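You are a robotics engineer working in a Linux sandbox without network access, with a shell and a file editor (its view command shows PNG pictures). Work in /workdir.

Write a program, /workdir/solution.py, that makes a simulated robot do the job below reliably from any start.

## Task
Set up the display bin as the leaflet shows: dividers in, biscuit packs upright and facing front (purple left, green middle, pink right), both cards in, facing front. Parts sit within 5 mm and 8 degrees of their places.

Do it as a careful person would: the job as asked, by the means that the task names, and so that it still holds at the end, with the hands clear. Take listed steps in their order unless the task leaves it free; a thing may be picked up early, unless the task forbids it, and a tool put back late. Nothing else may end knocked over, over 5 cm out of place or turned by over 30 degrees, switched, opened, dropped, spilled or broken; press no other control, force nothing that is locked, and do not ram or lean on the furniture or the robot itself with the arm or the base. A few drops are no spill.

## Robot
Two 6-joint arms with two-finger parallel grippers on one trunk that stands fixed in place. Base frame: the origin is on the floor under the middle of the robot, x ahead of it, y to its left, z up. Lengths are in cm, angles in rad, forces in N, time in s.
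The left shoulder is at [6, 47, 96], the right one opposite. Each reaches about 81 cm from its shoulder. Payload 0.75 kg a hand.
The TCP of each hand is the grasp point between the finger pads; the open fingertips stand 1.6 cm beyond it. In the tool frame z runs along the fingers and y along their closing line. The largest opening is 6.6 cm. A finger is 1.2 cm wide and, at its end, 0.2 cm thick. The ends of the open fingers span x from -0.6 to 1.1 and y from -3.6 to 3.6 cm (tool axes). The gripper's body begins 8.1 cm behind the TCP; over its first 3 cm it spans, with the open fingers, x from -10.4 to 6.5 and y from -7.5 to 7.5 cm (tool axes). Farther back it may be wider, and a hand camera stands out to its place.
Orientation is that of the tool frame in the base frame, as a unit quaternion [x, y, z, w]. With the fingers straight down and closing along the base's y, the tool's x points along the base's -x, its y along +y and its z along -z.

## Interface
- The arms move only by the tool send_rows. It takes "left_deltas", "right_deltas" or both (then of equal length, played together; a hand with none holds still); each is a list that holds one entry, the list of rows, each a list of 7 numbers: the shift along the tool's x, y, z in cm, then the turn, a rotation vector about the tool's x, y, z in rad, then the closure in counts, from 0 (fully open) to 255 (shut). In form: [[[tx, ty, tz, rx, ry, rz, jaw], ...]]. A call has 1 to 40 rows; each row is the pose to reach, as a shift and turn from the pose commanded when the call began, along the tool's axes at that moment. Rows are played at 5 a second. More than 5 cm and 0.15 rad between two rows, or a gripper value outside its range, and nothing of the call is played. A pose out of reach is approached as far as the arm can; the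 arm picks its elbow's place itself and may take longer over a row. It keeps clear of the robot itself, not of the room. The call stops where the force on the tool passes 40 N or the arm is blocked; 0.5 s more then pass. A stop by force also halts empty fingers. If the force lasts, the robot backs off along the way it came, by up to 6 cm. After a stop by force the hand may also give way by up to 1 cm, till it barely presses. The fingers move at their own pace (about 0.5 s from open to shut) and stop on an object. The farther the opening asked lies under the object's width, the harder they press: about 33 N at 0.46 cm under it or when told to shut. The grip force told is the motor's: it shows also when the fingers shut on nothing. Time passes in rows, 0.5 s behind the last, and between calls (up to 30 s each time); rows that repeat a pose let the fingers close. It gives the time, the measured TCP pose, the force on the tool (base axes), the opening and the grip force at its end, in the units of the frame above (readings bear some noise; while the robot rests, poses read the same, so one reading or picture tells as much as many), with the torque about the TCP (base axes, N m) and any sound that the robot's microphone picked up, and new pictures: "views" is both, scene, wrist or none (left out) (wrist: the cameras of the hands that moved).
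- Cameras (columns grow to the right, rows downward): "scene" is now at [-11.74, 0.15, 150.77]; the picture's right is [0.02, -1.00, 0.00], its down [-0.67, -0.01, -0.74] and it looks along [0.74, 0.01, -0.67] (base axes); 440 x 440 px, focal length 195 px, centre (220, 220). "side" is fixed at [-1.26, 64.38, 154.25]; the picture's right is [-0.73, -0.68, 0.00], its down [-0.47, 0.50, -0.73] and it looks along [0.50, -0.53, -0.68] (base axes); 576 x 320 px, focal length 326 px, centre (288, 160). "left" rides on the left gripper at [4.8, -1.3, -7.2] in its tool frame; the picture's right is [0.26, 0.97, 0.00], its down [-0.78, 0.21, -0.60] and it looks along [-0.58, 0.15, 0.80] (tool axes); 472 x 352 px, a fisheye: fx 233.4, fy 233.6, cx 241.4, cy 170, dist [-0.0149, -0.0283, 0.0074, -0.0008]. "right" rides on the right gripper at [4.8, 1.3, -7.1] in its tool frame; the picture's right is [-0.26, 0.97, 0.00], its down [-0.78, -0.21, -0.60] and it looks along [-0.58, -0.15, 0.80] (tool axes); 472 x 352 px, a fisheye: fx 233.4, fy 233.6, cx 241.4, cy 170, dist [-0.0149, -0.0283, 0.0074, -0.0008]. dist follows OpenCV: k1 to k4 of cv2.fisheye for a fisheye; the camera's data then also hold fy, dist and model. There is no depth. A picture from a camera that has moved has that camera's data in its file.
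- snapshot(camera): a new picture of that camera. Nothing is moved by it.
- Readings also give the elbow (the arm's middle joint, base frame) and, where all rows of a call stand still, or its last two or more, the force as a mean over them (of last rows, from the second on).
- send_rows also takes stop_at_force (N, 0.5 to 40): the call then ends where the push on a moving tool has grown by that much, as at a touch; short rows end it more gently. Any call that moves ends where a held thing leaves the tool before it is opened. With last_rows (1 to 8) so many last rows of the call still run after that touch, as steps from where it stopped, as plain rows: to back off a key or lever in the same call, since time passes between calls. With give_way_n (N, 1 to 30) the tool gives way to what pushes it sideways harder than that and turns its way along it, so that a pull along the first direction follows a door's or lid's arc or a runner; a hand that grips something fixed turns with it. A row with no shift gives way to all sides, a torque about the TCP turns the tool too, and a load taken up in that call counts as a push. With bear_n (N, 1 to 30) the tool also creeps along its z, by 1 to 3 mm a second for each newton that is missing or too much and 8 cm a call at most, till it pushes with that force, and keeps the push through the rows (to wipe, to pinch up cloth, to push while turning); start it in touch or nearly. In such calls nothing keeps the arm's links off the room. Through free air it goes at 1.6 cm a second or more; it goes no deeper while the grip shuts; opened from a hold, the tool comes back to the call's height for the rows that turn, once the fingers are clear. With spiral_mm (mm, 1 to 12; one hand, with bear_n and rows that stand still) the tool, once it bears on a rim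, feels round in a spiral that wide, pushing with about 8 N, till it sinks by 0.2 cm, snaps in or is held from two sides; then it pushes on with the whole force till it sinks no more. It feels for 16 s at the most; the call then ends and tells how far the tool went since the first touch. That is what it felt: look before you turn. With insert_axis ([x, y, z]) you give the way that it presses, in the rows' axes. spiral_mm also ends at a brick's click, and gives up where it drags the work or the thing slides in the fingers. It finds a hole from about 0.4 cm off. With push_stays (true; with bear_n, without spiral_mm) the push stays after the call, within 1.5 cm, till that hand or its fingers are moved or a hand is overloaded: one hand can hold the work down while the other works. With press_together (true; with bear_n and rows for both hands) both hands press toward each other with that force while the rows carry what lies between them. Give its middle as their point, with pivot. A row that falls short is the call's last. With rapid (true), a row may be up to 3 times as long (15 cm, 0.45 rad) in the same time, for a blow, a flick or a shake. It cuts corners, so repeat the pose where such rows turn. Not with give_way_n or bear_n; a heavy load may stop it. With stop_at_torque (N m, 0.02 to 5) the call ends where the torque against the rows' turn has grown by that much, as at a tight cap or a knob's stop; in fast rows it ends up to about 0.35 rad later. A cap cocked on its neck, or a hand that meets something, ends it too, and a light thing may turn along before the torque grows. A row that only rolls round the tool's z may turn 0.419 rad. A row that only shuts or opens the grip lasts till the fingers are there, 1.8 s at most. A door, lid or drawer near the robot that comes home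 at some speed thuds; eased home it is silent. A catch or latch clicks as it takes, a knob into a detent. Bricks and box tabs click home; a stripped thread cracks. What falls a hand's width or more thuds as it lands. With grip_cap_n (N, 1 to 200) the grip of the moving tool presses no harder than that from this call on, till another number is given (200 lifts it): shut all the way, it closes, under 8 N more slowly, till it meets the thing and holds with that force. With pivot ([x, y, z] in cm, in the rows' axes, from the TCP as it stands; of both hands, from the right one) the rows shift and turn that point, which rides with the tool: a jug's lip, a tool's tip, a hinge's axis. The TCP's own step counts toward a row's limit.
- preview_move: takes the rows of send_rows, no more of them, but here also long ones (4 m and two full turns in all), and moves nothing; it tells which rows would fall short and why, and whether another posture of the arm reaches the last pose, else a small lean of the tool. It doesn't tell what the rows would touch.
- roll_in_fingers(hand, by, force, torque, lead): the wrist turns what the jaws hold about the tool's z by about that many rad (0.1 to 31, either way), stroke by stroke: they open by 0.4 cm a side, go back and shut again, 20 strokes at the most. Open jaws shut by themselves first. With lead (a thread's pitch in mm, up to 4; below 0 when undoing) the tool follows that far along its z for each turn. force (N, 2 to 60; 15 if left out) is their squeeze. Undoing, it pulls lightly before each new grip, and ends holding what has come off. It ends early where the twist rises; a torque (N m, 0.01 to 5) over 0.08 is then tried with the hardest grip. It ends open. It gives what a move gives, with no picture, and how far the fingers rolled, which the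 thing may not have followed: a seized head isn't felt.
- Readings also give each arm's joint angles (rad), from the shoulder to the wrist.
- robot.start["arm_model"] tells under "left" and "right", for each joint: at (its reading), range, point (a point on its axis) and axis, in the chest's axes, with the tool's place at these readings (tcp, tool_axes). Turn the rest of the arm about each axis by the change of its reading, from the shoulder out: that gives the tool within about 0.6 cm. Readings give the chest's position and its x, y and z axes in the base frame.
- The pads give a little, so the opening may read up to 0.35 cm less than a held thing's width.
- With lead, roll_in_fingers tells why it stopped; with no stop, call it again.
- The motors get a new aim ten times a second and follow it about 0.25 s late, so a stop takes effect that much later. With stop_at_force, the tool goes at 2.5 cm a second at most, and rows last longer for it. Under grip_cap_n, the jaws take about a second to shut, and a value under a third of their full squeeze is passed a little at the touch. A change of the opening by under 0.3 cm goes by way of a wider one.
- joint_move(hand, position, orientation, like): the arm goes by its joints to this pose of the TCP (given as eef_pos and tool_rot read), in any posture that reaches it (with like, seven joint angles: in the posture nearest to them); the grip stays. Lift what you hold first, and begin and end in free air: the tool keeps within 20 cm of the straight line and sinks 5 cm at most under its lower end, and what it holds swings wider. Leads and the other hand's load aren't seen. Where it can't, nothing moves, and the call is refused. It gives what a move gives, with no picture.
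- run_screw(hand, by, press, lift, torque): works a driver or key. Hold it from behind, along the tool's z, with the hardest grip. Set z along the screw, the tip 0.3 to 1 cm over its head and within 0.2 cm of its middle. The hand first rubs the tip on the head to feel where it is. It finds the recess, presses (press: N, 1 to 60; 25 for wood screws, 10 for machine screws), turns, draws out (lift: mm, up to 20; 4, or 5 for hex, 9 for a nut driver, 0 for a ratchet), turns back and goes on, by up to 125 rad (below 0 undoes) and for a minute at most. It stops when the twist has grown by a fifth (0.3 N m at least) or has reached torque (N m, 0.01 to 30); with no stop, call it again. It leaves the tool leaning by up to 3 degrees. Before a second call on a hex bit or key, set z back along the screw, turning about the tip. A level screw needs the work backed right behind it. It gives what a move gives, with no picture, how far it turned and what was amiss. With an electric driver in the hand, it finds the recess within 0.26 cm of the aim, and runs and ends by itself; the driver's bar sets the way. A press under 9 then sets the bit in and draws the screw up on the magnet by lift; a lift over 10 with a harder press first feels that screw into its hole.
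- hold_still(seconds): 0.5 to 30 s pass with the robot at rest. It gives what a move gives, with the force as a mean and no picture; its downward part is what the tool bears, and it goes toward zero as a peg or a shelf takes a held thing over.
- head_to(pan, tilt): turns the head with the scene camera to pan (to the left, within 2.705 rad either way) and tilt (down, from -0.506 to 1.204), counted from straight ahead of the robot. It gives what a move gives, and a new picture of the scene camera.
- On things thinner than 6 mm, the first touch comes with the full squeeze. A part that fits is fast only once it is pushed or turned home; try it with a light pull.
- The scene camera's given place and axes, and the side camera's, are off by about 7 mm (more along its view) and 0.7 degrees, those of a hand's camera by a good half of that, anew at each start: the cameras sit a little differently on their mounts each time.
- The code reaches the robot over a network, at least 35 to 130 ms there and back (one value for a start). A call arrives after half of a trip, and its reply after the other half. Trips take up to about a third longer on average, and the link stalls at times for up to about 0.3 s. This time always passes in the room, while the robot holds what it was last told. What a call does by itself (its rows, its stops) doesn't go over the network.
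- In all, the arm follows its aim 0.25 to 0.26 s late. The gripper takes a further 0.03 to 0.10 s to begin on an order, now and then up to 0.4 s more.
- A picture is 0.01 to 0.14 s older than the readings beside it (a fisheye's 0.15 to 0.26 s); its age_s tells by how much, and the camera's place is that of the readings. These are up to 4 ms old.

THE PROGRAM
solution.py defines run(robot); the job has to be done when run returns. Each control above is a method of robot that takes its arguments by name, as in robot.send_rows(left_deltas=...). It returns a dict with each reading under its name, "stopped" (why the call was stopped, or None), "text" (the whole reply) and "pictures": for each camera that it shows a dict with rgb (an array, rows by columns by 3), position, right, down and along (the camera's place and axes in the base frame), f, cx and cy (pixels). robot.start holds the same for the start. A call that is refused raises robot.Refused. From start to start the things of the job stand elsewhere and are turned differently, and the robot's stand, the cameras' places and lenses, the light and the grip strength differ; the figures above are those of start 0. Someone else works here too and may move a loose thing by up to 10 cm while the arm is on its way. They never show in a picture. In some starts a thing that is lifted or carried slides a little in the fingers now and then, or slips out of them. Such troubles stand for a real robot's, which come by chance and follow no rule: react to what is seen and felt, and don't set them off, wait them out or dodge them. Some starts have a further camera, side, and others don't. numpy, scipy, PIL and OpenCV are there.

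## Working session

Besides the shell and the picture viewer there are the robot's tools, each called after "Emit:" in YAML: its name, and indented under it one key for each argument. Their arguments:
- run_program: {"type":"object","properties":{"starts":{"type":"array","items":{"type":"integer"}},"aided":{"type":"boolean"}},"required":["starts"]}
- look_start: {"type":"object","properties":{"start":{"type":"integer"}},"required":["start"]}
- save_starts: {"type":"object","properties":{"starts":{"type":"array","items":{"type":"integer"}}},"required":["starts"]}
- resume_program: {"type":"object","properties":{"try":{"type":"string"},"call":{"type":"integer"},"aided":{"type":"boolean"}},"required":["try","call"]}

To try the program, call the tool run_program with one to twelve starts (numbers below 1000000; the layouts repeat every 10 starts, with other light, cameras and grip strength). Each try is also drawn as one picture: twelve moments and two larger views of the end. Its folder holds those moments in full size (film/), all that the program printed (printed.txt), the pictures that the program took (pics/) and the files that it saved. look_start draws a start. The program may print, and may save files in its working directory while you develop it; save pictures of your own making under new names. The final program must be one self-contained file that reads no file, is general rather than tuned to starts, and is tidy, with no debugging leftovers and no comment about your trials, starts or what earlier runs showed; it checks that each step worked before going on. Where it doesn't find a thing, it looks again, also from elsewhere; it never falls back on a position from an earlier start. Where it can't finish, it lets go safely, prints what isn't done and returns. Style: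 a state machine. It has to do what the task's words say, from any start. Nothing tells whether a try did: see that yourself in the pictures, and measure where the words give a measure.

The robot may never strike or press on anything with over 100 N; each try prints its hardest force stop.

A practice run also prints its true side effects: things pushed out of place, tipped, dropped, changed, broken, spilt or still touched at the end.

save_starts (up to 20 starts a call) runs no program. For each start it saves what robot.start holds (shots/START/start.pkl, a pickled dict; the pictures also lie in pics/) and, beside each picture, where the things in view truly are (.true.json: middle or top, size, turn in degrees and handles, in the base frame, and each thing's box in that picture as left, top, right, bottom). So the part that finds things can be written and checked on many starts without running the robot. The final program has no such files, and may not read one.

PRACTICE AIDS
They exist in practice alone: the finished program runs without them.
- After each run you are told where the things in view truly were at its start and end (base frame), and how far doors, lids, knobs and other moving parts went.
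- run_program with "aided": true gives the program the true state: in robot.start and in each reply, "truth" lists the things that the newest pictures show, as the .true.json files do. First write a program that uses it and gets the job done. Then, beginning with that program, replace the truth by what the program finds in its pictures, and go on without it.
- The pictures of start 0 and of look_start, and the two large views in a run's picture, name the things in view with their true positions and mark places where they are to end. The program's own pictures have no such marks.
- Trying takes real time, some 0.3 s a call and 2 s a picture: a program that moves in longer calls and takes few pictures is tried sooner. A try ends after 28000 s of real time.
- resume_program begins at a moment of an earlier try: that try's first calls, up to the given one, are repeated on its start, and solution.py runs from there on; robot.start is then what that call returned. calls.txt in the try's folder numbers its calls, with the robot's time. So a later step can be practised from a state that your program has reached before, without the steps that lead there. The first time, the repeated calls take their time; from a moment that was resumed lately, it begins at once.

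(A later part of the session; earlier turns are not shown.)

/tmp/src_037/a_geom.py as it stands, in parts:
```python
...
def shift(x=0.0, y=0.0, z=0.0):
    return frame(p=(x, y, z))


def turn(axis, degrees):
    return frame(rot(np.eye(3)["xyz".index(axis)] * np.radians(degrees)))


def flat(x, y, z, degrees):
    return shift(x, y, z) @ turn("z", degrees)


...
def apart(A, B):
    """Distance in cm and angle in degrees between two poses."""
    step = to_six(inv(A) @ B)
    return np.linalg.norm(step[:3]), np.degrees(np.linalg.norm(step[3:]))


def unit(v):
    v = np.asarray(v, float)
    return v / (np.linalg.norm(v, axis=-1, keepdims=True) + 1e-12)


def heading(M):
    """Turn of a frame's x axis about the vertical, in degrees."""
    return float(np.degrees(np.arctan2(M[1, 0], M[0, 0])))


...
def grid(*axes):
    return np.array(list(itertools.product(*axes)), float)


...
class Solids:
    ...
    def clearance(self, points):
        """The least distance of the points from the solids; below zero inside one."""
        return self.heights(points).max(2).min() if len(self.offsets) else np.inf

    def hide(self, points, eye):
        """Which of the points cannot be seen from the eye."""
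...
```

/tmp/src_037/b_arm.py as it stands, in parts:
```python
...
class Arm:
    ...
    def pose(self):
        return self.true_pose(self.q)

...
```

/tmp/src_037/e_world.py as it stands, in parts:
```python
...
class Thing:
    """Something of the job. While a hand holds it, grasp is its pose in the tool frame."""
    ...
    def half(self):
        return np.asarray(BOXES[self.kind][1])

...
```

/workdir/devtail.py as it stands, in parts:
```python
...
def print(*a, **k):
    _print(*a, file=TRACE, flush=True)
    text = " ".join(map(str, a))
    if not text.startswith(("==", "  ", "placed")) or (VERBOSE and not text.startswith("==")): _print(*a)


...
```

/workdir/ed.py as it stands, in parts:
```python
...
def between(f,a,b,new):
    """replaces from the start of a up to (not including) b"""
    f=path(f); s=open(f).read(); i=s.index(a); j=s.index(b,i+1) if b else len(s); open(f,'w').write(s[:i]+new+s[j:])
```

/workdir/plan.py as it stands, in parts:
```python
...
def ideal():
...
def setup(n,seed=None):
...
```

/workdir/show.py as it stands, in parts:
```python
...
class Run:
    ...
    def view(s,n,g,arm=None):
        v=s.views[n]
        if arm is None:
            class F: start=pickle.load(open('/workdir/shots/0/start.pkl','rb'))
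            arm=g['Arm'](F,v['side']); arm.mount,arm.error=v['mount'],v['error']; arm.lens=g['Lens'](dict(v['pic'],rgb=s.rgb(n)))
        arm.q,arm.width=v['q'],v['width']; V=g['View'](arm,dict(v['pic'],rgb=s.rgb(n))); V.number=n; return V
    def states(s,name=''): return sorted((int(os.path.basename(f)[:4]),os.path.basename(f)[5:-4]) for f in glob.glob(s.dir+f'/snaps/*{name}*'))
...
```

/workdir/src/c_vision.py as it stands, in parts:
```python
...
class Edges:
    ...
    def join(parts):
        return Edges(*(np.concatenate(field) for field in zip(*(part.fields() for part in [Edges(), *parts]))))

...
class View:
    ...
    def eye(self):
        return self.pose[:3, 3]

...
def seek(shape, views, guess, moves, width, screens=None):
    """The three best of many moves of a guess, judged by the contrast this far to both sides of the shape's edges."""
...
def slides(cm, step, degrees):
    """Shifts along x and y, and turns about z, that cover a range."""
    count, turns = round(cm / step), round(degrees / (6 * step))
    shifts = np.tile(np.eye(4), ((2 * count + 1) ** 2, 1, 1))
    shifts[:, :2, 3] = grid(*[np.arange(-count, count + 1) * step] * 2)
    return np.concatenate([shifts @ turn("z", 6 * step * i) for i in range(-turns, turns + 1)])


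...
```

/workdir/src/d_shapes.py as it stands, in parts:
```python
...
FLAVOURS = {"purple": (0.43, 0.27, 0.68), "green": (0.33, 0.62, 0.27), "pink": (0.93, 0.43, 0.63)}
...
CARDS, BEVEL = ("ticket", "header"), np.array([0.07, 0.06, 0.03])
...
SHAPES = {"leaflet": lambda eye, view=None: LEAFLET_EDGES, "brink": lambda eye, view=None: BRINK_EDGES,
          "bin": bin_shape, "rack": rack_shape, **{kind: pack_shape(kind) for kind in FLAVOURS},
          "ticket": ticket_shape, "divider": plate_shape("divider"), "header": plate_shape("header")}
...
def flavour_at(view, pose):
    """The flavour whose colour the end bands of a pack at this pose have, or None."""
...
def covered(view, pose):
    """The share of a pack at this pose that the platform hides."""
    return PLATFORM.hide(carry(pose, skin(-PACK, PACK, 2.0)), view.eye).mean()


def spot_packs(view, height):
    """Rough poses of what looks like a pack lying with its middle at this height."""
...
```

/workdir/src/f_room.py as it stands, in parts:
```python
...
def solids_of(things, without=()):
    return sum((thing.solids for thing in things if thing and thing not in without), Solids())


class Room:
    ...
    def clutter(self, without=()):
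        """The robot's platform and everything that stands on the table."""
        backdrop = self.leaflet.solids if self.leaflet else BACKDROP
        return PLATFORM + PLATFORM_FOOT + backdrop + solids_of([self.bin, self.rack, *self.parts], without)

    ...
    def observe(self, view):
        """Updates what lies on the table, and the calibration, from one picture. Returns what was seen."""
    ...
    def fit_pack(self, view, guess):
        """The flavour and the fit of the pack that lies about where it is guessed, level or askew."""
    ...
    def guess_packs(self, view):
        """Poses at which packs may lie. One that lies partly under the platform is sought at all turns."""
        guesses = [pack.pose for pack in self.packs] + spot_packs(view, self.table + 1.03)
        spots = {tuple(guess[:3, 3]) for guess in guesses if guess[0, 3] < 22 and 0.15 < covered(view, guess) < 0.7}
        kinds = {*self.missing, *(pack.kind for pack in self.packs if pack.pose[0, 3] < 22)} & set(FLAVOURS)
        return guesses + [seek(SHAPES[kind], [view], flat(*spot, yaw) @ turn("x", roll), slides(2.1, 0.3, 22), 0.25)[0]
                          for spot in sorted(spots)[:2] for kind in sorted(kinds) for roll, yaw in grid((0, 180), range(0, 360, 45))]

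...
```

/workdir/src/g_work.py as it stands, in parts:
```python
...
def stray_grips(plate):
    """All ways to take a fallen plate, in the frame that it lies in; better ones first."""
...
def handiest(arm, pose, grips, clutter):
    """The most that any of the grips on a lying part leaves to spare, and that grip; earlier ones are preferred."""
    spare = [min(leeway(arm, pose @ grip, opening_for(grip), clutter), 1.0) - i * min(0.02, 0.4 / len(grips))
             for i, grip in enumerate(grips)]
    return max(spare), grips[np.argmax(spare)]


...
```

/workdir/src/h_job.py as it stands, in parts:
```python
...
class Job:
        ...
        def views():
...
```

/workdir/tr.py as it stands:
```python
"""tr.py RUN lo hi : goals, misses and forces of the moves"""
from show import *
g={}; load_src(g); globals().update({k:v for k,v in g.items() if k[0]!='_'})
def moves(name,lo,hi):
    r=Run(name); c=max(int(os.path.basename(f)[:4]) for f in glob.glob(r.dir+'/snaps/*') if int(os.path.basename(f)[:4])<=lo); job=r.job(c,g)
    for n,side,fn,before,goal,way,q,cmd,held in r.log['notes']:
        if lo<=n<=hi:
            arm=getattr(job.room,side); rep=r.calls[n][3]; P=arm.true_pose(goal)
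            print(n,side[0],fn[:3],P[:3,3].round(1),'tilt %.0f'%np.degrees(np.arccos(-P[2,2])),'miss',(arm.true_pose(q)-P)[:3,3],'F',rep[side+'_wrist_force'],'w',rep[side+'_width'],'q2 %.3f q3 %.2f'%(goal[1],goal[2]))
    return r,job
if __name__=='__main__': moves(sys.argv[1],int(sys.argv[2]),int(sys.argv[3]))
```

View /workdir/v/t52.png

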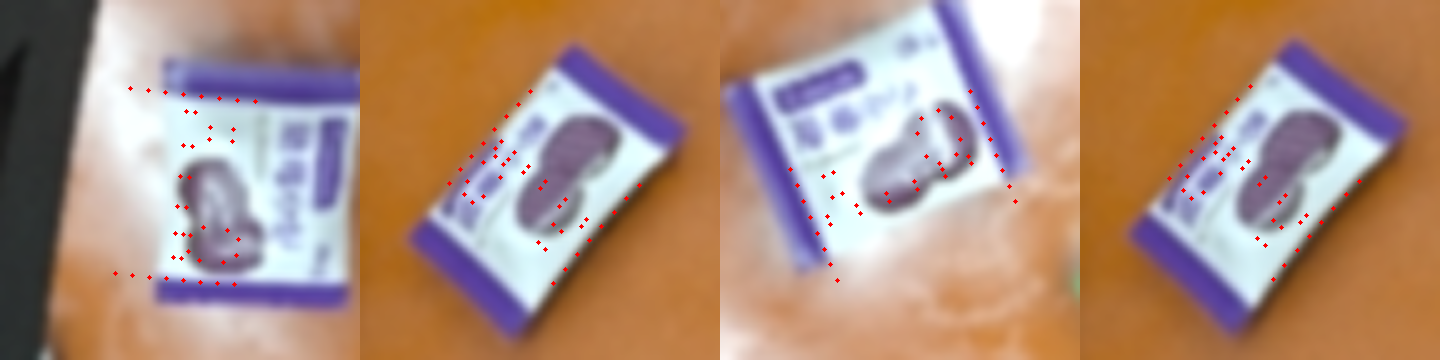

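```bash
cd /workdir && cp -r src /tmp/src_c7a && cat t33.py && cat > e1.py <<'E'
from ed import *
between('f','    def guess_packs(self, view):','            flavour, fit = self.fit_pack(view, guess)','''    def guess_packs(self, view, sightings):
        """Poses, away from the sightings so far, at which packs may lie.

        A spot that gives no sighting is sought at all turns if it has the colour of a missing pack or is partly under the platform.
        """
        taken, held = solids_of([self.bin, self.rack]), solids_of([self.left.held, self.right.held])

        def unexplained(guess):
            return all(apart(guess, fit.pose)[0] >= 3 for _, fit in sightings)

        guesses = [guess for guess in [pack.pose for pack in self.packs] + spot_packs(view, self.table + 1.03)
                   if unit(view.eye - guess[:3, 3])[2] >= 0.45 and taken.clearance(guess[None, :3, 3]) >= 0
                   and not (taken + held).hide(guess[None, :3, 3], view.eye)[0]]
        yield from filter(unexplained, guesses)
        kinds = {*self.missing, *(pack.kind for pack in self.packs if pack.pose[0, 3] < 22)} & set(FLAVOURS)
        spots = {(*guess[:3, 3], kind) for guess in filter(unexplained, guesses) for kind in kinds
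                 if (guess[0, 3] < 22 and 0.15 < covered(view, guess) < 0.7)
                 or (np.linalg.norm(view.eye - guess[:3, 3]) < 36 and flavour_at(view, guess) == kind)}
        for (*spot, kind), (roll, yaw) in itertools.product(sorted(spots)[:4], grid((0, 180), range(0, 360, 45))):
            if unexplained(shift(*spot)):
                yield from filter(unexplained, seek(SHAPES[kind], [view], flat(*spot, yaw) @ turn("x", roll), slides(2.1, 0.3, 22), 0.25)[:1])

    def sight_packs(self, view):
        sightings = []
        for guess in self.guess_packs(view, sightings):
''')
E
cat ed.py; python e1.py; grep -n "def guess_packs" -A42 src/f_room.py | tail -22
```

```text
"""replays observe on logged views: t33.py RUN snapcall lo hi"""
from tr import *
import time
r=Run(sys.argv[1]); job=r.job(int(sys.argv[2]),g); room=job.room
if 'clear' in sys.argv: room.calibration.release(*room.packs); room.packs=[]
if 'nostock' in sys.argv: room.stock={k:v for k,v in room.stock.items() if k==2}
def pk(p): return '%s%s(%.1f %.1f %.1f|%.0f t%.0f)'%(p.kind[:2],'' if p.pose[2,2]>0 else '*',*p.pose[:2,3],p.pose[2,3]-room.table-1.03,heading(p.pose),np.degrees(np.arccos(abs(p.pose[2,2]))))
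for n in r.views:
    if int(sys.argv[3])<=n<=int(sys.argv[4]):
        arm=getattr(room,r.views[n]['side']); V=r.view(n,g,arm); t=time.time(); seen=room.observe(V)
        print(n,'%.1fs'%(time.time()-t),len(seen),' '.join(pk(p) for p in seen if p.kind in FLAVOURS and (p.pose[2,2]<.999)))
print(len(room.packs),' '.join(pk(p)+'c%d'%p.credit for p in room.packs))
import glob
def path(f): return glob.glob('/workdir/src/'+f+'*')[0] if '/' not in f else f
def sub(f,a,b,n=1):
    f=path(f); s=open(f).read(); assert a in s,(f,a); open(f,'w').write(s.replace(a,b,n))
def between(f,a,b,new):
    """replaces from the start of a up to (not including) b"""
    f=path(f); s=open(f).read(); i=s.index(a); j=s.index(b,i+1) if b else len(s); open(f,'w').write(s[:i]+new+s[j:])
288-
289-    def sight_packs(self, view):
290-        sightings = []
291-        for guess in self.guess_packs(view, sightings):
292-            flavour, fit = self.fit_pack(view, guess)
293-            if flavour and all(apart(fit.pose, other.pose)[0] > 2 for _, other in sightings):
294-                near = [pack for pack in self.packs if pack.kind == flavour and apart(pack.pose, fit.pose)[0] < 5
295-                        and all(pack is not thing for thing, _ in sightings)]
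296-                if not near:
297-                    near = [Thing(flavour, fit.pose)]
298-                    self.packs += near
299-                sightings.append((min(near, key=lambda pack: apart(pack.pose, fit.pose)[0]), fit))
300-        return sightings
301-
302-    def sight_bin(self, view):
303-        """Fits the bin's own edges. An empty bin that has been moved is sought; others have to be where they are thought."""
304-        known = self.placed or self.bin in self.calibration.marks
305-        guesses = [self.bin.pose] if known or (self.bin and not self.bin_in_doubt) else spot_bin(view, self.table)[:1]
306-        if not guesses or np.linalg.norm(guesses[0][:3, 3] - view.eye) > 40:
307-            return None
308-        cm, degrees = self.calibration.doubt(view)
309-        sigma = spread([1.0, 1.0, cm + 0.2], [degrees + 0.2, degrees + 0.2, 4])
```

```bash
cd /workdir && cat > t53.py <<'E'
"""replays the survey: t53.py RUN.. ; prints number of packs and time"""
from tr import *
import time
for name in sys.argv[1:]:
    r=Run(name); st=r.states(); i=[k for k,s in enumerate(st) if s[1]=='survey'][0]; lo,hi=st[i][0],st[i+1][0]
    job=r.job(lo,g); room=job.room; t=time.time()
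    for n in r.views:
        if lo<=n<=hi:
            arm=getattr(room,r.views[n]['side']); room.observe(r.view(n,g,arm))
    old=r.job(hi,g).room.packs
    print(name,'%.0fs'%(time.time()-t),len(room.packs),'was',len(old),Counter(p.kind for p in room.packs).values(),
      [(p.kind,p.pose[:3,3].round(1).tolist(),round(heading(p.pose)),p.credit) for p in room.packs if all(apart(p.pose,o.pose)[0]>.7 for o in old)],flush=True)
E
(timeout 550 python t53.py 037_start40 037_start32 037_start33 037_start34 037_start35 037_start36 > /tmp/a.txt 2>&1 &  timeout 550 python t53.py 037_start37 037_start38 037_start39 037_start41 037_start42 037_start43 > /tmp/b.txt 2>&1; wait); cat /tmp/a.txt /tmp/b.txt
```

```text
037_start40 34s 15 was 14 dict_values([5, 5, 5]) [('purple', [59.5, -44.9, 75.1], -117, 2)]
037_start32 36s 15 was 15 dict_values([5, 5, 5]) []
037_start33 39s 15 was 15 dict_values([5, 5, 5]) [('pink', [61.1, -19.1, 75.0], -74, 2), ('purple', [53.7, -45.0, 75.0], -88, 2), ('green', [51.1, -32.0, 75.0], -69, 2), ('green', [44.0, -43.7, 75.0], -85, 2), ('purple', [37.3, -31.4, 75.0], -96, 2), ('pink', [39.8, -20.7, 75.0], -116, 2)]
037_start34 37s 16 was 16 dict_values([5, 5, 6]) []
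037_start35 34s 15 was 15 dict_values([5, 5, 5]) []
037_start36 27s 15 was 15 dict_values([5, 5, 5]) []
037_start37 40s 15 was 15 dict_values([5, 5, 5]) []
037_start38 33s 15 was 15 dict_values([5, 5, 5]) []
037_start39 40s 15 was 15 dict_values([5, 5, 5]) []
037_start41 31s 15 was 15 dict_values([5, 5, 5]) []
037_start42 34s 15 was 15 dict_values([5, 5, 5]) []
037_start43 32s 15 was 15 dict_values([5, 5, 5]) []
```

```bash
cd /workdir && cat > t54.py <<'E'
from tr import *
for name in sys.argv[1:]:
    r=Run(name); st=r.states(); i=[k for k,s in enumerate(st) if s[1]=='survey'][0]; lo,hi=st[i][0],st[i+1][0]
    job=r.job(lo,g); room=job.room
    for n in r.views:
        if lo<=n<=hi:
            arm=getattr(room,r.views[n]['side']); seen=room.observe(r.view(n,g,arm)); print(n,arm.side[0],len(seen),len(room.packs),end=' | ')
    print(); old=r.job(hi,g).room.packs; late=r.job(st[i+8][0],g).room.packs
    for p in room.packs:
        o=min(old,key=lambda o:apart(p.pose,o.pose)[0]); l=min(late,key=lambda o:apart(p.pose,o.pose)[0]); print(p.kind,p.pose[:3,3].round(1),round(heading(p.pose)),round(p.pose[2,2],2),p.credit,'old',(o.pose-p.pose)[:3,3].round(1),'late',(l.pose-p.pose)[:3,3].round(1))
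E
timeout 500 python t54.py 037_start33 037_start34; ls runs/037_start33
```

```text
32 r 1 1 | 35 l 2 3 | 38 l 3 4 | 41 l 7 8 | 44 l 3 8 | 47 l 4 8 | 50 l 5 10 | 53 l 5 10 | 56 l 7 10 | 59 l 3 10 | 63 l 1 10 | 66 l 1 10 | 71 r 1 10 | 74 r 1 10 | 77 r 5 14 | 80 r 1 14 | 83 r 3 15 | 86 r 5 15 | 89 r 4 15 | 92 r 4 15 | 95 r 2 15 | 98 r 0 15 | 101 r 0 15 | 
pink [ 61.1 -19.1  75. ] -74 1.0 2 old [ 0.6 -1.1  0. ] late [ 0.7 -1.2  0. ]
purple [73.7 30.6 75. ] -94 1.0 2 old [0.  0.5 0. ] late [0.  0.5 0. ]
pink [63.2 19.5 75. ] -91 1.0 2 old [0.1 0.4 0. ] late [0.1 0.4 0. ]
pink [41.9 24.6 75. ] -3 1.0 2 old [0.  0.3 0. ] late [0.  0.3 0. ]
green [54.8 30.4 75. ] -79 1.0 2 old [0.  0.4 0. ] late [0.  0.4 0. ]
purple [54.9 20.1 75. ] -109 1.0 2 old [0.1 0.4 0. ] late [0.1 0.4 0. ]
green [53.  45.5 75. ] -95 1.0 2 old [-0.   0.4  0. ] late [-0.1  0.4  0. ]
purple [30.5 15.2 75. ] -82 1.0 2 old [0.1 0.3 0. ] late [0.6 7.  0. ]
pink [33.5 44.7 75. ] -111 1.0 1 old [-0.   0.3  0. ] late [-0.   0.3  0. ]
green [61.6 41.4 75. ] -93 1.0 2 old [-0.   0.4  0. ] late [-0.   0.4  0. ]
purple [ 53.7 -45.   75. ] -88 1.0 2 old [ 0.1 -1.   0. ] late [ 0.1 -1.1  0. ]
green [ 51.1 -32.   75. ] -69 1.0 2 old [ 0.4 -1.   0. ] late [ 0.4 -1.   0. ]
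green [ 44.  -43.7  75. ] -85 1.0 2 old [ 0.1 -0.8  0. ] late [ 0.1 -0.9  0. ]
purple [ 37.3 -31.4  75. ] -96 1.0 2 old [ 0.4 -0.7  0. ] late [ 0.4 -0.7  0. ]
pink [ 39.8 -20.7  75. ] -116 1.0 2 old [ 0.6 -0.7  0. ] late [ 0.6 -0.8  0. ]
32 r 0 0 | 35 l 4 4 | 38 l 4 4 | 41 l 6 6 | 44 l 4 7 | 47 l 5 8 | 50 l 5 10 | 53 l 5 10 | 56 l 7 10 | 59 l 3 10 | 63 l 1 10 | 66 l 1 10 | 71 r 0 10 | 74 r 3 12 | 77 r 4 14 | 80 r 4 15 | 83 r 6 16 | 86 r 4 16 | 89 r 3 16 | 92 r 4 16 | 95 r 2 16 | 98 r 1 16 | 101 r 1 16 | 
green [77.4 35.  75.1] -115 1.0 2 old [ 0. -0.  0.] late [-0.  0.  0.]
purple [51.5 20.7 75.1] -107 1.0 2 old [-0. -0.  0.] late [-0.  0.  0.]
pink [62.6 21.7 75.1] -77 1.0 2 old [-0. -0.  0.] late [-0.  0.  0.]
purple [67.  32.6 75.1] -94 1.0 2 old [ 0. -0.  0.] late [-0.  0.  0.]
pink [38.3 42.3 75.1] -89 1.0 2 old [ 0. -0.  0.] late [-0.  0.  0.]
pink [46.5 32.9 75.1] -80 1.0 2 old [ 0. -0.  0.] late [-0.  0.  0.]
purple [ 34.1 -30.2  75.1] -103 1.0 2 old [-0. -0.  0.] late [0. 0. 0.]
purple [39.1 21.7 75.1] -109 1.0 2 old [ 0. -0.  0.] late [-0.  0.  0.]
green [54.1 44.  75.1] -76 1.0 2 old [ 0. -0.  0.] late [-0.  0.  0.]
green [55.  33.9 75.1] -81 1.0 2 old [ 0. -0.  0.] late [-0.  0.  0.]
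green [ 48.2 -32.6  75.1] -99 1.0 2 old [-0. -0.  0.] late [0. 0. 0.]
pink [ 48.2 -21.2  75.1] -60 1.0 2 old [-0. -0.  0.] late [0. 0. 0.]
purple [ 52.6 -44.6  75.1] -84 1.0 2 old [-0. -0.  0.] late [0. 0. 0.]
green [ 40.9 -42.4  75.1] -83 1.0 2 old [-0. -0.  0.] late [0. 0. 0.]
pink [ 33.5 -13.4  75.1] -99 1.0 2 old [-0. -0.  0.] late [14.7 -7.7  0. ]
pink [39.  20.7 75.1] -110 1.0 1 old [-0. -0.  0.] late [0.  0.1 0. ]
calls.txt
film
film.png
log.pkl
pics
printed.txt
snaps
solution.py
trace.txt
```

```bash
cd /workdir && cat exp_mess.py exp_g.py devtail.py plan2.py; ls runs | tail -30 | tr '\n' ' '
```

```text
def X_fetch(job, kind, pack=None):
    room, work = job.room, job.work
    opts = []
    for p in ([pack] if pack else room.packs):
        if p.kind == kind and not getattr(p, "used", 0):
            arm = room.nearer(p.pose)
            spare, grip = handiest(arm, p.pose, passing_grips(arm), room.clutter([p]))
            opts.append((spare, p, arm, grip))
    spare, p, arm, grip = max(opts, key=lambda o: o[0])
    p.used = 1
    work.pick_pack(arm, p, grip)
    taker = room.other(arm)
    work.hand_over(arm, *next(work.passes(arm, setting_grips(kind, taker))))
    return taker


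def X_plate(job, index):
    room = job.room
    job.work.look_at_rack()
    pose = room.rack.pose @ shift(TIPPING) @ groove(index, lean=TIPPED)
    job.work.pick_plate(room.right, index, max(setting_grips(STOCK[index], room.right), key=lambda g: min(room.right.reserve(pose @ g), 0.3)))
    return room.right


def X_back(job, arm):
    """pictures of the front (to measure) and of the back"""
    room, thing, w = job.room, arm.held, job.room.other(arm)
    room.park(w)
    for side in (1, -1):
        best = None
        for yaw, pitch in grid(range(-180, 180, 15), (-30, -15, 0, 15, 30)):
            P = shift(34, -8 * w.sign, 92) @ turn("z", yaw) @ turn("y", pitch) @ UPRIGHT
            c = side * P[:3, 2] @ unit([-0.5, w.sign, 0.8])
            if arm.reserve(P @ inv(thing.grasp)) > 3 and (best is None or c > best[0]): best = c, P
        room.go(arm, best[1] @ inv(thing.grasp))
        for d in (18, 24)[:1 + (side < 0)]:
            v = room.look_at(w, thing.pose[:3, 3], side * thing.pose[:3, 2] + [0, 0, 0.1], d)
            if side > 0: job.work.measure_grasp(arm, [v], IN_PLANE)
            LOG.setdefault("backs", []).append((v.number, thing.kind, side, inv(v.pose) @ thing.pose))
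        room.park(w)


def X_drop(job, arm, x, y, z, up, tilt=52, want=None):
    """lets a pinched thing fall from a slant; up = +1 face up"""
    room, thing = job.room, arm.held
    best = None
    for yaw, roll in grid(range(-180, 180, 15), range(-60, 61, 15)):
        P = shift(x, y, 0) @ turn("z", yaw) @ turn("x", 90 - up * (90 - tilt)) @ turn("z", roll)
        P = raised(P, room.table + z - carry(P, thing.skin)[:, 2].min())
        H = P @ inv(thing.grasp)
        r = min(arm.reserve(H), arm.reserve(raised(H, 6)), 4, (room.clutter() + room.top).clearance(carry(H, HAND_SKIN)))
        r -= 0.01 * abs(roll) + (0 if want is None else 0.02 * abs(wrap(yaw - want)))
        if best is None or r > best[0]: best = r, H
    print("drop", thing.kind, x, y, "reserve %.1f" % best[0])
    room.go(arm, raised(best[1], 6))
    arm.line(best[1])
    arm.grip(WIDEST)
    arm.held = None
    arm.line(arm.pose @ shift(z=-4))
    arm.line(raised(arm.pose, 4))
    room.park(arm)


def X_tour(job):
    room = job.room
    for arm in room.arms:
        for v in room.tour(arm): pass
        room.park(arm)
def X_fetch(job, kind, pack=None):
    room, work = job.room, job.work
    opts = []
    for p in ([pack] if pack else room.packs):
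        if p.kind == kind and not getattr(p, "used", 0):
            arm = room.nearer(p.pose)
            spare, grip = handiest(arm, p.pose, passing_grips(arm), room.clutter([p]))
            opts.append((spare, p, arm, grip))
    spare, p, arm, grip = max(opts, key=lambda o: o[0])
    p.used = 1
    work.pick_pack(arm, p, grip)
    taker = room.other(arm)
    work.hand_over(arm, *next(work.passes(arm, setting_grips(kind, taker))))
    return taker


def X_plate(job, index):
    room = job.room
    job.work.look_at_rack()
    pose = room.rack.pose @ shift(TIPPING) @ groove(index, lean=TIPPED)
    job.work.pick_plate(room.right, index, max(setting_grips(STOCK[index], room.right), key=lambda g: min(room.right.reserve(pose @ g), 0.3)))
    return room.right


def X_back(job, arm):
    """pictures of the front (to measure) and of the back"""
    room, thing, w = job.room, arm.held, job.room.other(arm)
    room.park(w)
    for side in (1, -1):
        best = None
        for yaw, pitch in grid(range(-180, 180, 15), (-30, -15, 0, 15, 30)):
            P = shift(34, -8 * w.sign, 92) @ turn("z", yaw) @ turn("y", pitch) @ UPRIGHT
            c = side * P[:3, 2] @ unit([-0.5, w.sign, 0.8])
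            if arm.reserve(P @ inv(thing.grasp)) > 3 and (best is None or c > best[0]): best = c, P
        room.go(arm, best[1] @ inv(thing.grasp))
        for d in (18, 24)[:1 + (side < 0)]:
            v = room.look_at(w, thing.pose[:3, 3], side * thing.pose[:3, 2] + [0, 0, 0.1], d)
            if side > 0: job.work.measure_grasp(arm, [v], IN_PLANE)
            LOG.setdefault("backs", []).append((v.number, thing.kind, side, inv(v.pose) @ thing.pose))
        room.park(w)


def X_drop(job, arm, x, y, z, up, tilt=52, want=None):
    """lets a pinched thing fall from a slant; up = +1 face up"""
    room, thing = job.room, arm.held
    best = None
    for yaw, roll in grid(range(-180, 180, 15), range(-60, 61, 15)):
        P = shift(x, y, 0) @ turn("z", yaw) @ turn("x", 90 - up * (90 - tilt)) @ turn("z", roll)
        P = raised(P, room.table + z - carry(P, thing.skin)[:, 2].min())
        H = P @ inv(thing.grasp)
        r = min(arm.reserve(H), arm.reserve(raised(H, 6)), 4, (room.clutter() + room.top).clearance(carry(H, HAND_SKIN)))
        r -= 0.01 * abs(roll) + (0 if want is None else 0.02 * abs(wrap(yaw - want)))
        if best is None or r > best[0]: best = r, H
    print("drop", thing.kind, x, y, "reserve %.1f" % best[0])
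    room.go(arm, raised(best[1], 6))
    arm.line(best[1])
    arm.grip(WIDEST)
    arm.held = None
    arm.line(arm.pose @ shift(z=-4))
    arm.line(raised(arm.pose, 4))
    room.park(arm)


def X_tour(job):
    room = job.room
    for arm in room.arms:
        for v in room.tour(arm): pass
        room.park(arm)


def X_find(job, arm, kind, x, y):
    room = job.room
    views = list(room.views_of(arm, [x, y, room.table], ((-0.7, 0.4, 1), (-0.5, -0.5, 1)), 26))
    G = min((P for v in views for P in spot_plate(v, kind, room.table)), key=lambda P: np.hypot(P[0, 3] - x, P[1, 3] - y))
    fit = room.fit_stray(kind, views, G)
    print(kind, "%.2f/%d" % (fit.score, fit.count), fit.pose[:3, 3], heading(fit.pose), fit.pose[2, :3])
    return Thing(kind, flat(*fit.pose[:2, 3], room.table + 0.15, heading(fit.pose)))


def X_edge(job, arm, plate, force):
    room, work = job.room, job.work
    spare, grip = handiest(arm, plate.lying, [side_grip(s, t, 0, 0.3) for t in (0, 10, 20, 30) for s in (1, -1)], room.clutter())
    arm.opening = WIDEST
    room.go(arm, raised(plate.lying @ grip, 6))
    fit = Fit(plate_shape(plate.kind), [room.look(arm)], plate.pose, spread([1, 1, .05], [.2, .2, 5]), (9, 6, 4, 3))
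    print("spare %.1f" % spare, "%.2f/%d" % (fit.score, fit.count), to_six(inv(plate.pose) @ fit.pose) * [10, 10, 10, 57, 57, 57])
    plate.pose = fit.pose
    goal = plate.lying @ grip
    work.straddle(arm, plate, goal)
    print("at", to_six(inv(goal) @ arm.pose) * [10, 10, 10, 57, 57, 57])
    print("width", arm.grip(0, force), room.robot.last[arm.side + "_gripper_force"])
    work.hold(arm, plate)
    arm.line(raised(goal, 6))
    print("lifted", arm.width, room.robot.last[arm.side + "_gripper_force"])
    room.look(arm)
    room.look_at(room.other(arm), plate.pose[:3, 3], (-0.5, 0.8, 0.5), 22)
    room.park(room.other(arm))
    arm.line(raised(goal, 0.3))
    arm.grip(WIDEST)
    arm.held = None
    arm.line(raised(goal, 6))


def experiment(job):
    room = job.room
    report(job)
    if room.stock.get(0):
        for index, (x, y, up) in ((0, (27, -22, 1)), (1, (25, 0, 1))):
            arm = X_plate(job, index)
            X_drop(job, arm, x, y, 0.5, up, want=(0, 90)[index])
        job.state = "dropped"; snap(job)
    for kind, x, y in (("ticket", 27, -22), ("divider", 25, 0)):
        X_edge(job, room.right, X_find(job, room.right, kind, x, y), FORCE)
        room.park(room.right)


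FORCE = 200


# ================================================================ development wrapper
import io, os, pickle, sys, time, traceback, types
np.set_printoptions(precision=2, suppress=True, linewidth=190)
LOG = {"calls": [], "views": [], "fits": [], "notes": [], "base": 0, "parent": None}


_print, TRACE = print, open("trace.txt", "w")


def print(*a, **k):
    _print(*a, file=TRACE, flush=True)
    text = " ".join(map(str, a))
    if not text.startswith(("==", "  ", "placed")) or (VERBOSE and not text.startswith("==")): _print(*a)


class Recorder:
    def __init__(self, robot):
        self._r, self.start, self.Refused, self.count, self.time = robot, robot.start, robot.Refused, 0, 0

    def __getattr__(self, name):
        def call(**kw):
            self.count += 1
            try:
                reply = getattr(self._r, name)(**kw)
            except self.Refused as e:
                print("REFUSED", self.count, name, e)
                raise
            self.last = reply
            self.time = reply.get("time", self.time)
            LOG["calls"].append((self.count, name, kw, {k: v for k, v in reply.items() if k != "pictures"}))
            extra = [l for l in reply.get("text", "").split("\n") if any(w in l for w in ("sound", "reach", "heard", "thud", "click"))]
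            if reply.get("stopped") or extra:
                print("  [call %d]" % self.count, reply.get("stopped"), extra)
            return reply
        return call


class _P(pickle.Pickler):
    def persistent_id(self, o):
        if isinstance(o, Recorder): return "robot"
        if isinstance(o, type) and globals().get(o.__name__) is o and o.__module__ == Job.__module__: return o.__name__
        if isinstance(o, View): return "none"
        if isinstance(o, Place): return PLACES.index(o)


def _load(path, robot):
    class U(pickle.Unpickler):
        def persistent_load(self, p): return robot if p == "robot" else None if p == "none" else PLACES[p] if isinstance(p, int) else globals()[p]
    count, job = U(open(path, "rb")).load()
    keep, globals()["Room"] = Room, lambda r: job.room
    for k, v in vars(Job(robot)).items(): vars(job).setdefault(k, v)
    globals()["Room"] = keep
    vars(job.room).setdefault("bin_in_doubt", False); vars(job.room).setdefault("strays", []); vars(job.room).setdefault("brink", None)
    for t in [*job.room.parts, job.room.bin, job.room.rack, job.room.leaflet, job.room.left.held, job.room.right.held]:
        if t and not hasattr(t, "way_round_known"): t.way_round_known, t.rest = True, Thing(t.kind, None).rest
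    if "pack" in vars(job): job.part = vars(job).pop("pack")
    job.troubles, job.rounds, job.calibrated = Counter(), Counter(), True
    return count, job


def snap(job):
    os.makedirs("snaps", exist_ok=True)
    R = job.room.robot
    with open("snaps/%04d_%s.pkl" % (R.count, job.state), "wb") as f: _P(f).dump((R.count, job))


_vi, _fi = View.__init__, Fit.__init__


def _view(self, arm, picture):
    _vi(self, arm, picture)
    self.number = arm.robot.count if isinstance(arm.robot, Recorder) else -1
    LOG["views"].append(dict(n=self.number, side=arm.side, q=arm.q, width=arm.width, mount=arm.mount, error=arm.error, pose=self.pose,
                             sum=int(np.asarray(picture["rgb"], np.int64).sum()), pic={k: v for k, v in picture.items() if k != "rgb"}))


def _fit(self, shape, views, guess, sigma, reaches=(8, 5, 3, 2.5), screens=(), own=False):
    _fi(self, shape, views, guess, sigma, reaches, screens, own)
    name = next((k for k, v in SHAPES.items() if v is shape), "group")
    for v, sc in itertools.zip_longest(views, screens):
        if not own:
            uv = v.pixels(carry(self.pose, self.sight(shape, v, 2, sc, own)[0])).astype(np.float16) if self.score > 0.3 else None
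            LOG["fits"].append(dict(n=getattr(v, "number", -1), kind=name, guess=guess, pose=self.pose, camera=v.pose, score=self.score,
                                    count=self.count, hits=self.hits, sigma=self.sigma, uv=uv))


_send = Arm.send


def _logged(self, aims, **options):
    before = self.q
    done = _send(self, aims, **options)
    LOG["notes"].append((self.robot.count, self.side, sys._getframe(1).f_code.co_name, before, self.goal, self.way, self.q, self.solve(self.aim), self.held and self.held.kind))
    return done


def report(job):
    room = job.room
    print("  table %.2f" % room.table, "offsets", [np.degrees(a.error[:6] * ERROR_SIZES[:6]).round(1) for a in room.arms])
    for t in (room.bin, room.rack):
        if t: print("  ", t.kind, t.pose[:2, 3], "%.1f" % heading(t.pose))
    print("  ", len(room.packs), "packs:", "; ".join("%s %.1f %.1f %.0f c%d" % (p.kind[:2], *p.pose[:2, 3], heading(p.pose), p.credit) for p in room.packs))


def run(robot):
    View.__init__, Fit.__init__, Arm.send = _view, _fit, _logged
    R = Recorder(robot)
    t0 = time.time()
    job = None
    try:
        if RESUME:
            R.count, job = _load(RESUME, R)
            LOG["base"], LOG["parent"] = R.count, RESUME
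        else:
            LOG["start"] = {k: v for k, v in robot.start.items() if k != "pictures"}
            job = Job(R)
        if "experiment" in globals():
            experiment(job)
        else:
            while job.state and not (STOP and eval(STOP)) and R.count - LOG["base"] < LIMIT:
                snap(job)
                print("==", R.count, job.state, "t=%.0f" % R.time)
                job.step()
    except Exception:
        print("".join(traceback.format_exc().splitlines(True)[-7:]))
    if job:
        snap(job)
        report(job)
    print("calls", R.count, "pictures", len(LOG["views"]), "robot time", R.time, "real %.0f" % (time.time() - t0), "cpu %.0f" % time.process_time())
    pickle.dump(LOG, open("log.pkl", "wb"))
"""plan2.py KIND lo hi : planning dry run with a plate lying flat somewhere"""
from plan import *
ideal()
def find_stray(s,kind,guess):
    p=Thing(kind,guess); s.strays.append(p); return True
Room.find_stray=find_stray
def find_brink(s,arm): s.brink=flat(45,-59 if arm.sign<0 else 62,74,90+90*arm.sign)
Room.find_brink=find_brink
Room.read_card=lambda s,c,v:None
V='v' in sys.argv
if not V: g['print']=lambda *a:None
else: g['print']=lambda *a:None if str(a[0]).startswith(('  g','  o','placed')) else print('   ',*a)
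kind=sys.argv[1]
for seed in range(int(sys.argv[2]),int(sys.argv[3])):
    rng=np.random.default_rng(seed); job=setup(seed%10); room=job.room
    while job.task!='right divider' if kind=='divider' and seed%2 else not (job.state=='take_plate' and room.bin.pose[0,3]<44): job.step()
    if kind!='divider':
        room.packs=[]
        for pl in PLACES[:17+(kind=='header')]: room.placed[pl]=Thing(pl.kind,room.bin.pose@pl.seat)
        room.stock={i:p for i,p in room.stock.items() if p.kind=='header' or p.kind==kind}
    i=min(i for i,p in room.stock.items() if p.kind==kind); p=room.stock.pop(i)
    while True:
        t=rng.uniform(0,1); xy=room.rack.pose[:2,3]*(1-t)+room.bin.pose[:2,3]*t+rng.normal(0,5,2); P=flat(*xy,74.15,rng.uniform(-180,180))@turn('x',180*rng.integers(2))
        if room.clutter().clearance(carry(P,p.skin))>0.1: break
    p.pose=P; room.strays.append(p); job.state='choose'; task=job.task; t=time.time(); C=collections.Counter()
    while job.state and job.task==task: C[job.state]+=1; s=job.state; job.step()
    print(seed,P[:2,3].round(0),round(heading(P)),'FAIL' if job.undone else 'ok',{k:C[k] for k in('push_part','shift_pack','hand_over','let_go','recover') if C[k]},[(q.pose[:2,3].round(0),round(heading(q.pose))) for q in room.strays],'%.0fs'%(time.time()-t),flush=True)
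027_start27 027_start28 027_start29 027_start30 027_start31 028_start21 029_start21 030_start17 031_start17 032_start17 033_start17 034_start17 035_start23 036_start22 037_start32 037_start33 037_start34 037_start35 037_start36 037_start37 037_start38 037_start39 037_start40 037_start41 037_start42 037_start43 038_start38 039_start38 040_start38 041_start43 
```

```bash
cd /workdir && (timeout 560 python plan2.py ticket 0 10 > /tmp/a.txt 2>&1 &  timeout 560 python plan2.py header 0 10 > /tmp/b.txt 2>&1; wait); cat /tmp/a.txt /tmp/b.txt; grep -n "take_plate\|insert" runs/037_start35/trace.txt | tail -4
```

```text
0 [ 58. -12.] 179 FAIL {'push_part': 14, 'recover': 9} [(array([ 50., -12.]), 121)] 57s
1 [ 60. -14.] 162 FAIL {'push_part': 18, 'recover': 9} [(array([ 48., -58.]), 101)] 2s
2 [ 64. -27.] -147 ok {'push_part': 6, 'hand_over': 1} [] 3s
3 [ 52. -30.] 30 ok {'push_part': 6, 'hand_over': 2} [] 4s
4 [ 55. -23.] 134 FAIL {'push_part': 16, 'recover': 9} [(array([ 47., -57.]), 90)] 2s
5 [ 54. -28.] -162 FAIL {'push_part': 15, 'recover': 9} [(array([ 47., -58.]), -90)] 2s
6 [59. -7.] 65 FAIL {'push_part': 10, 'recover': 9} [(array([59., -7.]), 65)] 18s
7 [ 57. -13.] -99 ok {'push_part': 12, 'hand_over': 1} [] 8s
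8 [ 58. -31.] 104 FAIL {'push_part': 15, 'recover': 9} [(array([ 48., -57.]), 94)] 1s
9 [ 57. -27.] -47 FAIL {'push_part': 16, 'recover': 9} [(array([ 49., -58.]), -92)] 2s
0 [ 65. -22.] 107 FAIL {'push_part': 17, 'recover': 9} [(array([ 48., -56.]), 94)] 2s
1 [ 55. -16.] 18 ok {'push_part': 8, 'hand_over': 2} [] 5s
2 [ 64. -27.] -147 FAIL {'push_part': 16, 'recover': 9} [(array([ 49., -56.]), -89)] 3s
3 [ 52. -30.] 30 ok {'push_part': 5, 'hand_over': 2} [] 3s
4 [ 55. -23.] 134 ok {'push_part': 6, 'hand_over': 1} [] 3s
5 [ 54. -28.] -162 FAIL {'push_part': 16, 'recover': 9} [(array([ 48., -56.]), -90)] 2s
6 [ 58. -17.] -142 ok {'push_part': 7, 'hand_over': 1} [] 4s
7 [ 63. -15.] -88 ok {'push_part': 10, 'hand_over': 1} [] 5s
8 [ 58. -31.] 104 FAIL {'push_part': 15, 'recover': 9} [(array([ 48., -56.]), 87)] 2s
9 [ 57. -27.] -47 ok {'push_part': 6} [] 2s
335:== 1046 take_plate t=1982
340:== 1056 insert t=2001
347:== 1082 take_plate t=2052
351:== 1092 insert t=2069
```

```bash
cd /workdir && cat > t55.py <<'E'
from plan import *
ideal()
job=setup(0); room=job.room; room.packs=[]
for kind in CARDS:
  for by in (-59,-63.5):
    room.brink=flat(45,by,74,0); p=Thing(kind,np.eye(4)); grips=stray_grips(p); clutter=room.clutter()+room.top
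    for frac in (.35,.25):
      for h in (90,70,110):
        out=[]
        for x in range(24,52,3):
            P=flat(x,by+frac*p.half[0],74.15,h); s,gr=handiest(room.right,P,grips,clutter); out.append('%4.1f/%3d'%(s,next(i for i,q in enumerate(grips) if q is gr)))
        print(kind,by,frac,h,' '.join(out))
E
timeout 500 python t55.py; sed -n 1,254p src/b_arm.py | grep -n "def \|^[A-Z_, ]* =" | head -60
```

```text
ticket -59 0.35 90 -0.4/ 21 -0.8/ 45  0.3/ 53  0.2/ 29 -0.3/ 61  1.0/ 13  0.6/ 37  0.1/ 37 -0.7/ 37 -1.6/ 37
ticket -59 0.35 70 -1.0/ 35 -0.4/ 69  0.2/ 45 -0.4/ 45 -0.9/ 52  0.8/  5  0.8/ 20  0.3/133  0.3/133  0.3/133
ticket -59 0.35 110 -0.1/ 53 -0.4/ 29  0.5/ 13 -0.0/ 37 -0.6/ 37  0.2/ 32  0.6/ 32  0.0/ 32 -0.5/137 -0.5/137
ticket -59 0.25 90 -0.5/ 21 -0.9/ 45  0.1/ 53  0.1/ 29 -0.3/ 61  0.9/ 13  0.5/ 37 -0.0/ 37 -0.8/ 37 -1.7/ 37
ticket -59 0.25 70 -1.2/ 35 -0.4/ 69  0.1/ 45 -0.5/ 45 -1.1/ 52  0.8/  5  0.8/ 68  0.6/133  0.6/133  0.5/ 85
ticket -59 0.25 110 -0.2/ 53 -0.6/ 29  0.4/ 13 -0.1/ 37 -0.8/ 37  0.2/ 32  0.5/ 32 -0.1/137 -0.1/137 -0.1/137
ticket -63.5 0.35 90 -1.7/ 45 -1.3/ 53 -0.7/ 29 -1.2/133  0.2/ 13 -0.0/ 37 -0.6/ 37 -1.3/ 37 -2.2/ 37 -3.2/  8
ticket -63.5 0.35 70 -2.1/ 11 -1.5/ 21 -1.3/ 45 -1.4/ 53  0.0/ 53  0.2/ 29 -0.1/ 61  0.3/133  0.0/ 85 -0.2/ 85
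ticket -63.5 0.35 110 -1.5/  5 -0.6/ 61 -1.0/ 13 -1.6/ 37 -2.4/ 37 -0.0/ 32 -0.6/ 65 -0.5/137 -0.5/137 -0.5/137
ticket -63.5 0.25 90 -1.9/ 45 -1.3/ 53 -0.8/ 29 -0.7/133  0.2/ 13 -0.2/ 37 -0.8/ 37 -1.5/ 37 -2.4/ 37 -2.9/ 32
ticket -63.5 0.25 70 -2.2/ 11 -1.5/ 21 -1.5/ 45 -1.0/ 53 -0.1/ 53  0.1/ 29  0.0/ 61  0.5/ 85  0.3/ 85  0.0/ 13
ticket -63.5 0.25 110 -1.6/  5 -0.8/ 61 -1.1/ 13 -1.8/ 37 -2.6/ 37 -0.2/ 32 -0.2/ 65 -0.1/137 -0.1/137 -0.4/ 65
header -59 0.35 90 -1.2/ 21 -0.7/ 53 -0.1/  5 -0.4/ 29  0.3/ 61  0.4/ 13  0.1/ 37 -0.5/ 37 -1.3/ 37 -2.2/ 37
header -59 0.35 70 -1.5/ 35 -1.1/ 69 -0.5/ 21 -0.6/ 45 -0.7/125  0.3/ 53  0.7/ 29  0.8/ 61  1.0/ 13  0.9/ 37
header -59 0.35 110 -0.9/  5 -0.1/ 61 -0.3/ 37 -0.9/ 37 -1.7/ 37 -0.3/ 32  0.5/ 32  0.4/137  0.4/137  0.4/137
header -59 0.25 90 -1.5/ 21 -0.7/ 53 -0.4/  5 -0.6/ 29  0.2/ 61  0.2/ 13 -0.1/ 37 -0.7/ 37 -1.5/ 37 -2.0/ 32
header -59 0.25 70 -1.8/ 35 -1.1/ 69 -0.8/ 21 -0.9/ 45 -0.3/ 53  0.0/ 53  0.5/ 29  0.8/ 61  1.0/ 13  0.9/ 37
header -59 0.25 110 -1.2/  5 -0.3/ 13 -0.6/ 37 -1.2/ 37 -2.0/ 37 -0.3/ 32  0.3/ 32  0.8/ 65  0.8/ 65  0.5/ 65
header -63.5 0.35 90 -2.6/ 52 -1.8/ 53 -1.1/133 -0.4/ 61 -0.3/ 37 -0.7/ 37 -1.4/ 37 -2.1/ 37 -2.8/ 32 -2.8/ 32
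header -63.5 0.35 70 -2.6/ 11 -2.5/ 69 -1.8/ 45 -0.8/125 -0.3/  5 -0.1/ 29 -0.6/ 29  0.7/ 13  0.8/ 37  0.3/ 37
header -63.5 0.35 110 -1.7/133 -1.5/ 13 -2.1/ 37 -2.9/ 37 -3.1/ 25 -0.3/ 32 -0.7/ 65  0.4/137  0.3/ 65 -0.4/ 65
header -63.5 0.25 90 -3.0/ 52 -2.1/ 53 -0.9/ 61 -0.6/ 13 -0.5/ 37 -1.0/ 37 -1.7/ 37 -2.0/ 32 -2.0/ 32 -2.0/ 32
header -63.5 0.25 70 -2.5/ 11 -2.6/ 21 -2.1/ 45 -0.5/ 53 -0.3/  5 -0.3/ 29 -0.7/ 61  0.7/ 13  0.6/ 37  0.1/ 37
header -63.5 0.25 110 -1.7/ 61 -1.9/ 13 -2.5/ 37 -3.1/ 30 -3.3/ 32 -0.5/ 32 -0.7/ 65  0.6/ 65  0.1/ 65 -0.6/ 65
3:UPPER_ARM, FOREARM, HAND, CRANK = 30.594, 30.0, 19.97, np.arctan(0.2)
4:LOWEST = np.array([-2.9, -1.2, 0.45, -2.7, 0.3, -2.95])
5:HIGHEST = np.array([2.9, 1.168, 2.7, 2.7, 2.1, 2.95])
6:WIDEST = 6.6
8:ERROR_SIZES = np.r_[np.radians([1.2, 0.5, 0.5, 3.0, 3.0, 3.0]), np.radians([0.3, 0.2, 0.15, 0.15]),
12:def finger_hulls(width):
21:def finger_skin(spacing):
30:def fingers(opening, finger=finger_skin(0.5)):
34:FINGER_BODY = Solids.box([-3.0, 0, -7.0], [2.45, 3.0, 1.65],
37:HAND_BOXES = (([-3.4, -7.5, -11.5], [3.2, 7.5, -6.8]), ([-10.6, -2.8, -15], [0, 2.8, -8]),
39:FOREARM_BOX = ([-5, -6, -3], [5, 6, 33])
40:HAND_SKIN = np.concatenate([skin(*box, 3.5) for box in HAND_BOXES])
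41:HAND_BODY = sum((Solids.box(*box) for box in HAND_BOXES), Solids())
42:FOREARM_SKIN, FOREARM_BODY = skin(*FOREARM_BOX, 5.1), Solids.box(*FOREARM_BOX)
45:def finger_bodies(opening):
53:    def __init__(self, robot, side):
69:    def note(self, reply):
70:        R = Rotation.from_quat(reply[self.side + "_tool_rot"]).as_matrix()
76:    def links(self, q):
83:    def read_pose(self, q):
86:    def solve(self, pose):
93:        M = (rot([0, 0, swing]) @ rot([0, lean + bend, 0])).T @ pose[:3, :3]
97:    def loads(self, q):
105:    def true_pose(self, q, error=None):
114:    def pose(self):
117:    def skin(self, q):
124:    def body(self, q=None):
129:    def joints_for(self, pose, slack=0.0):
143:    def reserve(self, pose):
149:    def over(self, pose, cm):
154:    def command(self, q, way):
164:    def sync(self):
174:    def send(self, aims, **options):
196:    def follow(self, path, **options):
205:    def joint_path(self, q, start=None):
211:    def lines(self, poses, step):
223:    def line(self, pose, step=1.5):
226:    def haul(self, pose):
233:    def miss(self, pose, points):
237:    def settle(self, pose, tolerance, points=((0, 0, 1.0),), tries=5):
249:    def grip(self, opening, force=None):
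```

```bash
cd /workdir && cat > t55.py <<'E'
from plan import *
ideal()
job=setup(0); room=job.room; room.packs=[]
kind=sys.argv[1]
for by in (-59,-63.5):
    room.brink=flat(45,by,74,0); p=Thing(kind,np.eye(4)); grips=stray_grips(p); clutter=room.clutter()+room.top
    for inw in ((1.3,2.0) if kind=='ticket' else (2,3.2)):
      for h in (30,45,55,65,75):
        out=[]
        for x in range(39,61,3):
            P=flat(x,by+inw,74.15,h); s,gr=handiest(room.right,P,grips,clutter); out.append('%4.1f'%s)
        print(kind,by,inw,h,' '.join(out))
E
(timeout 500 python t55.py ticket > /tmp/a.txt & timeout 500 python t55.py header > /tmp/b.txt; wait); paste /tmp/a.txt /tmp/b.txt
```

```text
ticket -59 1.3 30  0.2  0.3  0.8  0.5 -0.1 -0.5 -1.3 -2.1	header -59 2 30 -2.3 -0.2  0.4  0.9  0.8  0.2 -0.4 -1.1
ticket -59 1.3 45  0.6  0.6 -0.0 -0.6 -0.6 -0.6 -0.6 -0.9	header -59 2 45  0.1  0.4  0.4  0.9  0.9  0.7  0.6  0.1
ticket -59 1.3 55 -0.1  0.3  0.9  0.8  0.5  0.0 -0.7 -1.4	header -59 2 55 -0.0 -0.4  0.9  1.0  0.9  0.6  0.5  0.1
ticket -59 1.3 65  0.2  1.0  0.7  0.2 -0.2 -0.3 -0.5 -0.8	header -59 2 65 -0.8  0.6  0.8  1.0  1.0  0.8  0.6 -0.1
ticket -59 1.3 75  0.8  0.8  0.8  0.7  0.4  0.0 -0.8 -1.9	header -59 2 75  0.2  0.8  1.0  0.9  0.4 -0.2 -1.1 -2.2
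ticket -59 2.0 30  0.2 -0.0  0.5  0.5 -0.0 -0.8 -1.4 -2.1	header -59 3.2 30 -1.8  0.2  0.4  0.8  0.4 -0.0 -0.4 -1.2
ticket -59 2.0 45  0.5  0.3 -0.1 -0.8 -1.3 -1.3 -1.3 -1.3	header -59 3.2 45 -0.0  0.6  0.3  0.6  0.6  0.6  0.3 -0.4
ticket -59 2.0 55 -0.1  0.3  0.6  0.6  0.3 -0.1 -0.7 -1.5	header -59 3.2 55  0.3 -0.1  0.9  1.0  0.9  0.5  0.1 -0.6
ticket -59 2.0 65  0.2  0.9  0.5  0.1 -0.3 -1.0 -1.0 -1.3	header -59 3.2 65 -0.8  0.7  0.9  0.8  0.8  0.7  0.3 -0.1
ticket -59 2.0 75  0.6  0.6  0.6  0.5  0.3 -0.1 -0.6 -1.7	header -59 3.2 75  0.3  0.8  1.0  0.9  0.7  0.1 -0.7 -1.8
ticket -63.5 1.3 30 -0.5  0.3  0.0 -0.2 -0.8 -1.5 -2.3 -3.2	header -63.5 2 30 -2.6 -0.8  0.3  0.3 -0.2 -0.8 -1.3 -1.8
ticket -63.5 1.3 45 -0.4 -0.6 -0.6 -0.6 -0.6 -0.6 -1.0 -1.5	header -63.5 2 45 -0.2 -0.5 -0.9  0.8  0.6  0.3 -0.2 -0.8
ticket -63.5 1.3 55 -1.2  0.3  0.5  0.3 -0.3 -0.8 -1.7 -2.1	header -63.5 2 55 -1.6 -0.7  0.3  0.6  0.6  0.3 -0.1 -0.3
ticket -63.5 1.3 65  0.1  0.2 -0.1 -0.3 -0.3 -0.7 -1.0 -1.6	header -63.5 2 65 -0.2 -0.0  0.8  0.9  0.7  0.3 -0.4 -1.3
ticket -63.5 1.3 75 -0.5  0.7  0.6  0.3 -0.4 -1.2 -2.2 -3.1	header -63.5 2 75 -0.4 -0.1  0.3 -0.2 -0.8 -1.7 -2.7 -3.2
ticket -63.5 2.0 30 -0.9 -0.0  0.0 -0.4 -1.1 -1.6 -2.2 -3.1	header -63.5 3.2 30 -2.7 -0.6  0.4 -0.0 -0.2 -0.7 -1.4 -2.3
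ticket -63.5 2.0 45 -0.4 -0.8 -1.2 -1.3 -1.3 -1.3 -1.3 -1.9	header -63.5 3.2 45 -0.1 -0.3 -0.7  0.6  0.4  0.0 -0.6 -0.9
ticket -63.5 2.0 55 -1.3  0.3  0.3  0.1 -0.4 -1.0 -1.7 -2.7	header -63.5 3.2 55 -1.1 -1.3  0.3  0.5  0.3 -0.3 -0.6 -0.9
ticket -63.5 2.0 65  0.2  0.1 -0.1 -0.9 -1.0 -1.0 -1.4 -1.9	header -63.5 3.2 65 -0.3  0.0  0.8  0.8  0.4  0.1 -0.4 -0.9
ticket -63.5 2.0 75 -0.3  0.5  0.4  0.1 -0.5 -1.0 -2.0 -3.2	header -63.5 3.2 75 -0.7  0.3  0.3  0.2 -0.4 -1.2 -2.2 -3.2
```

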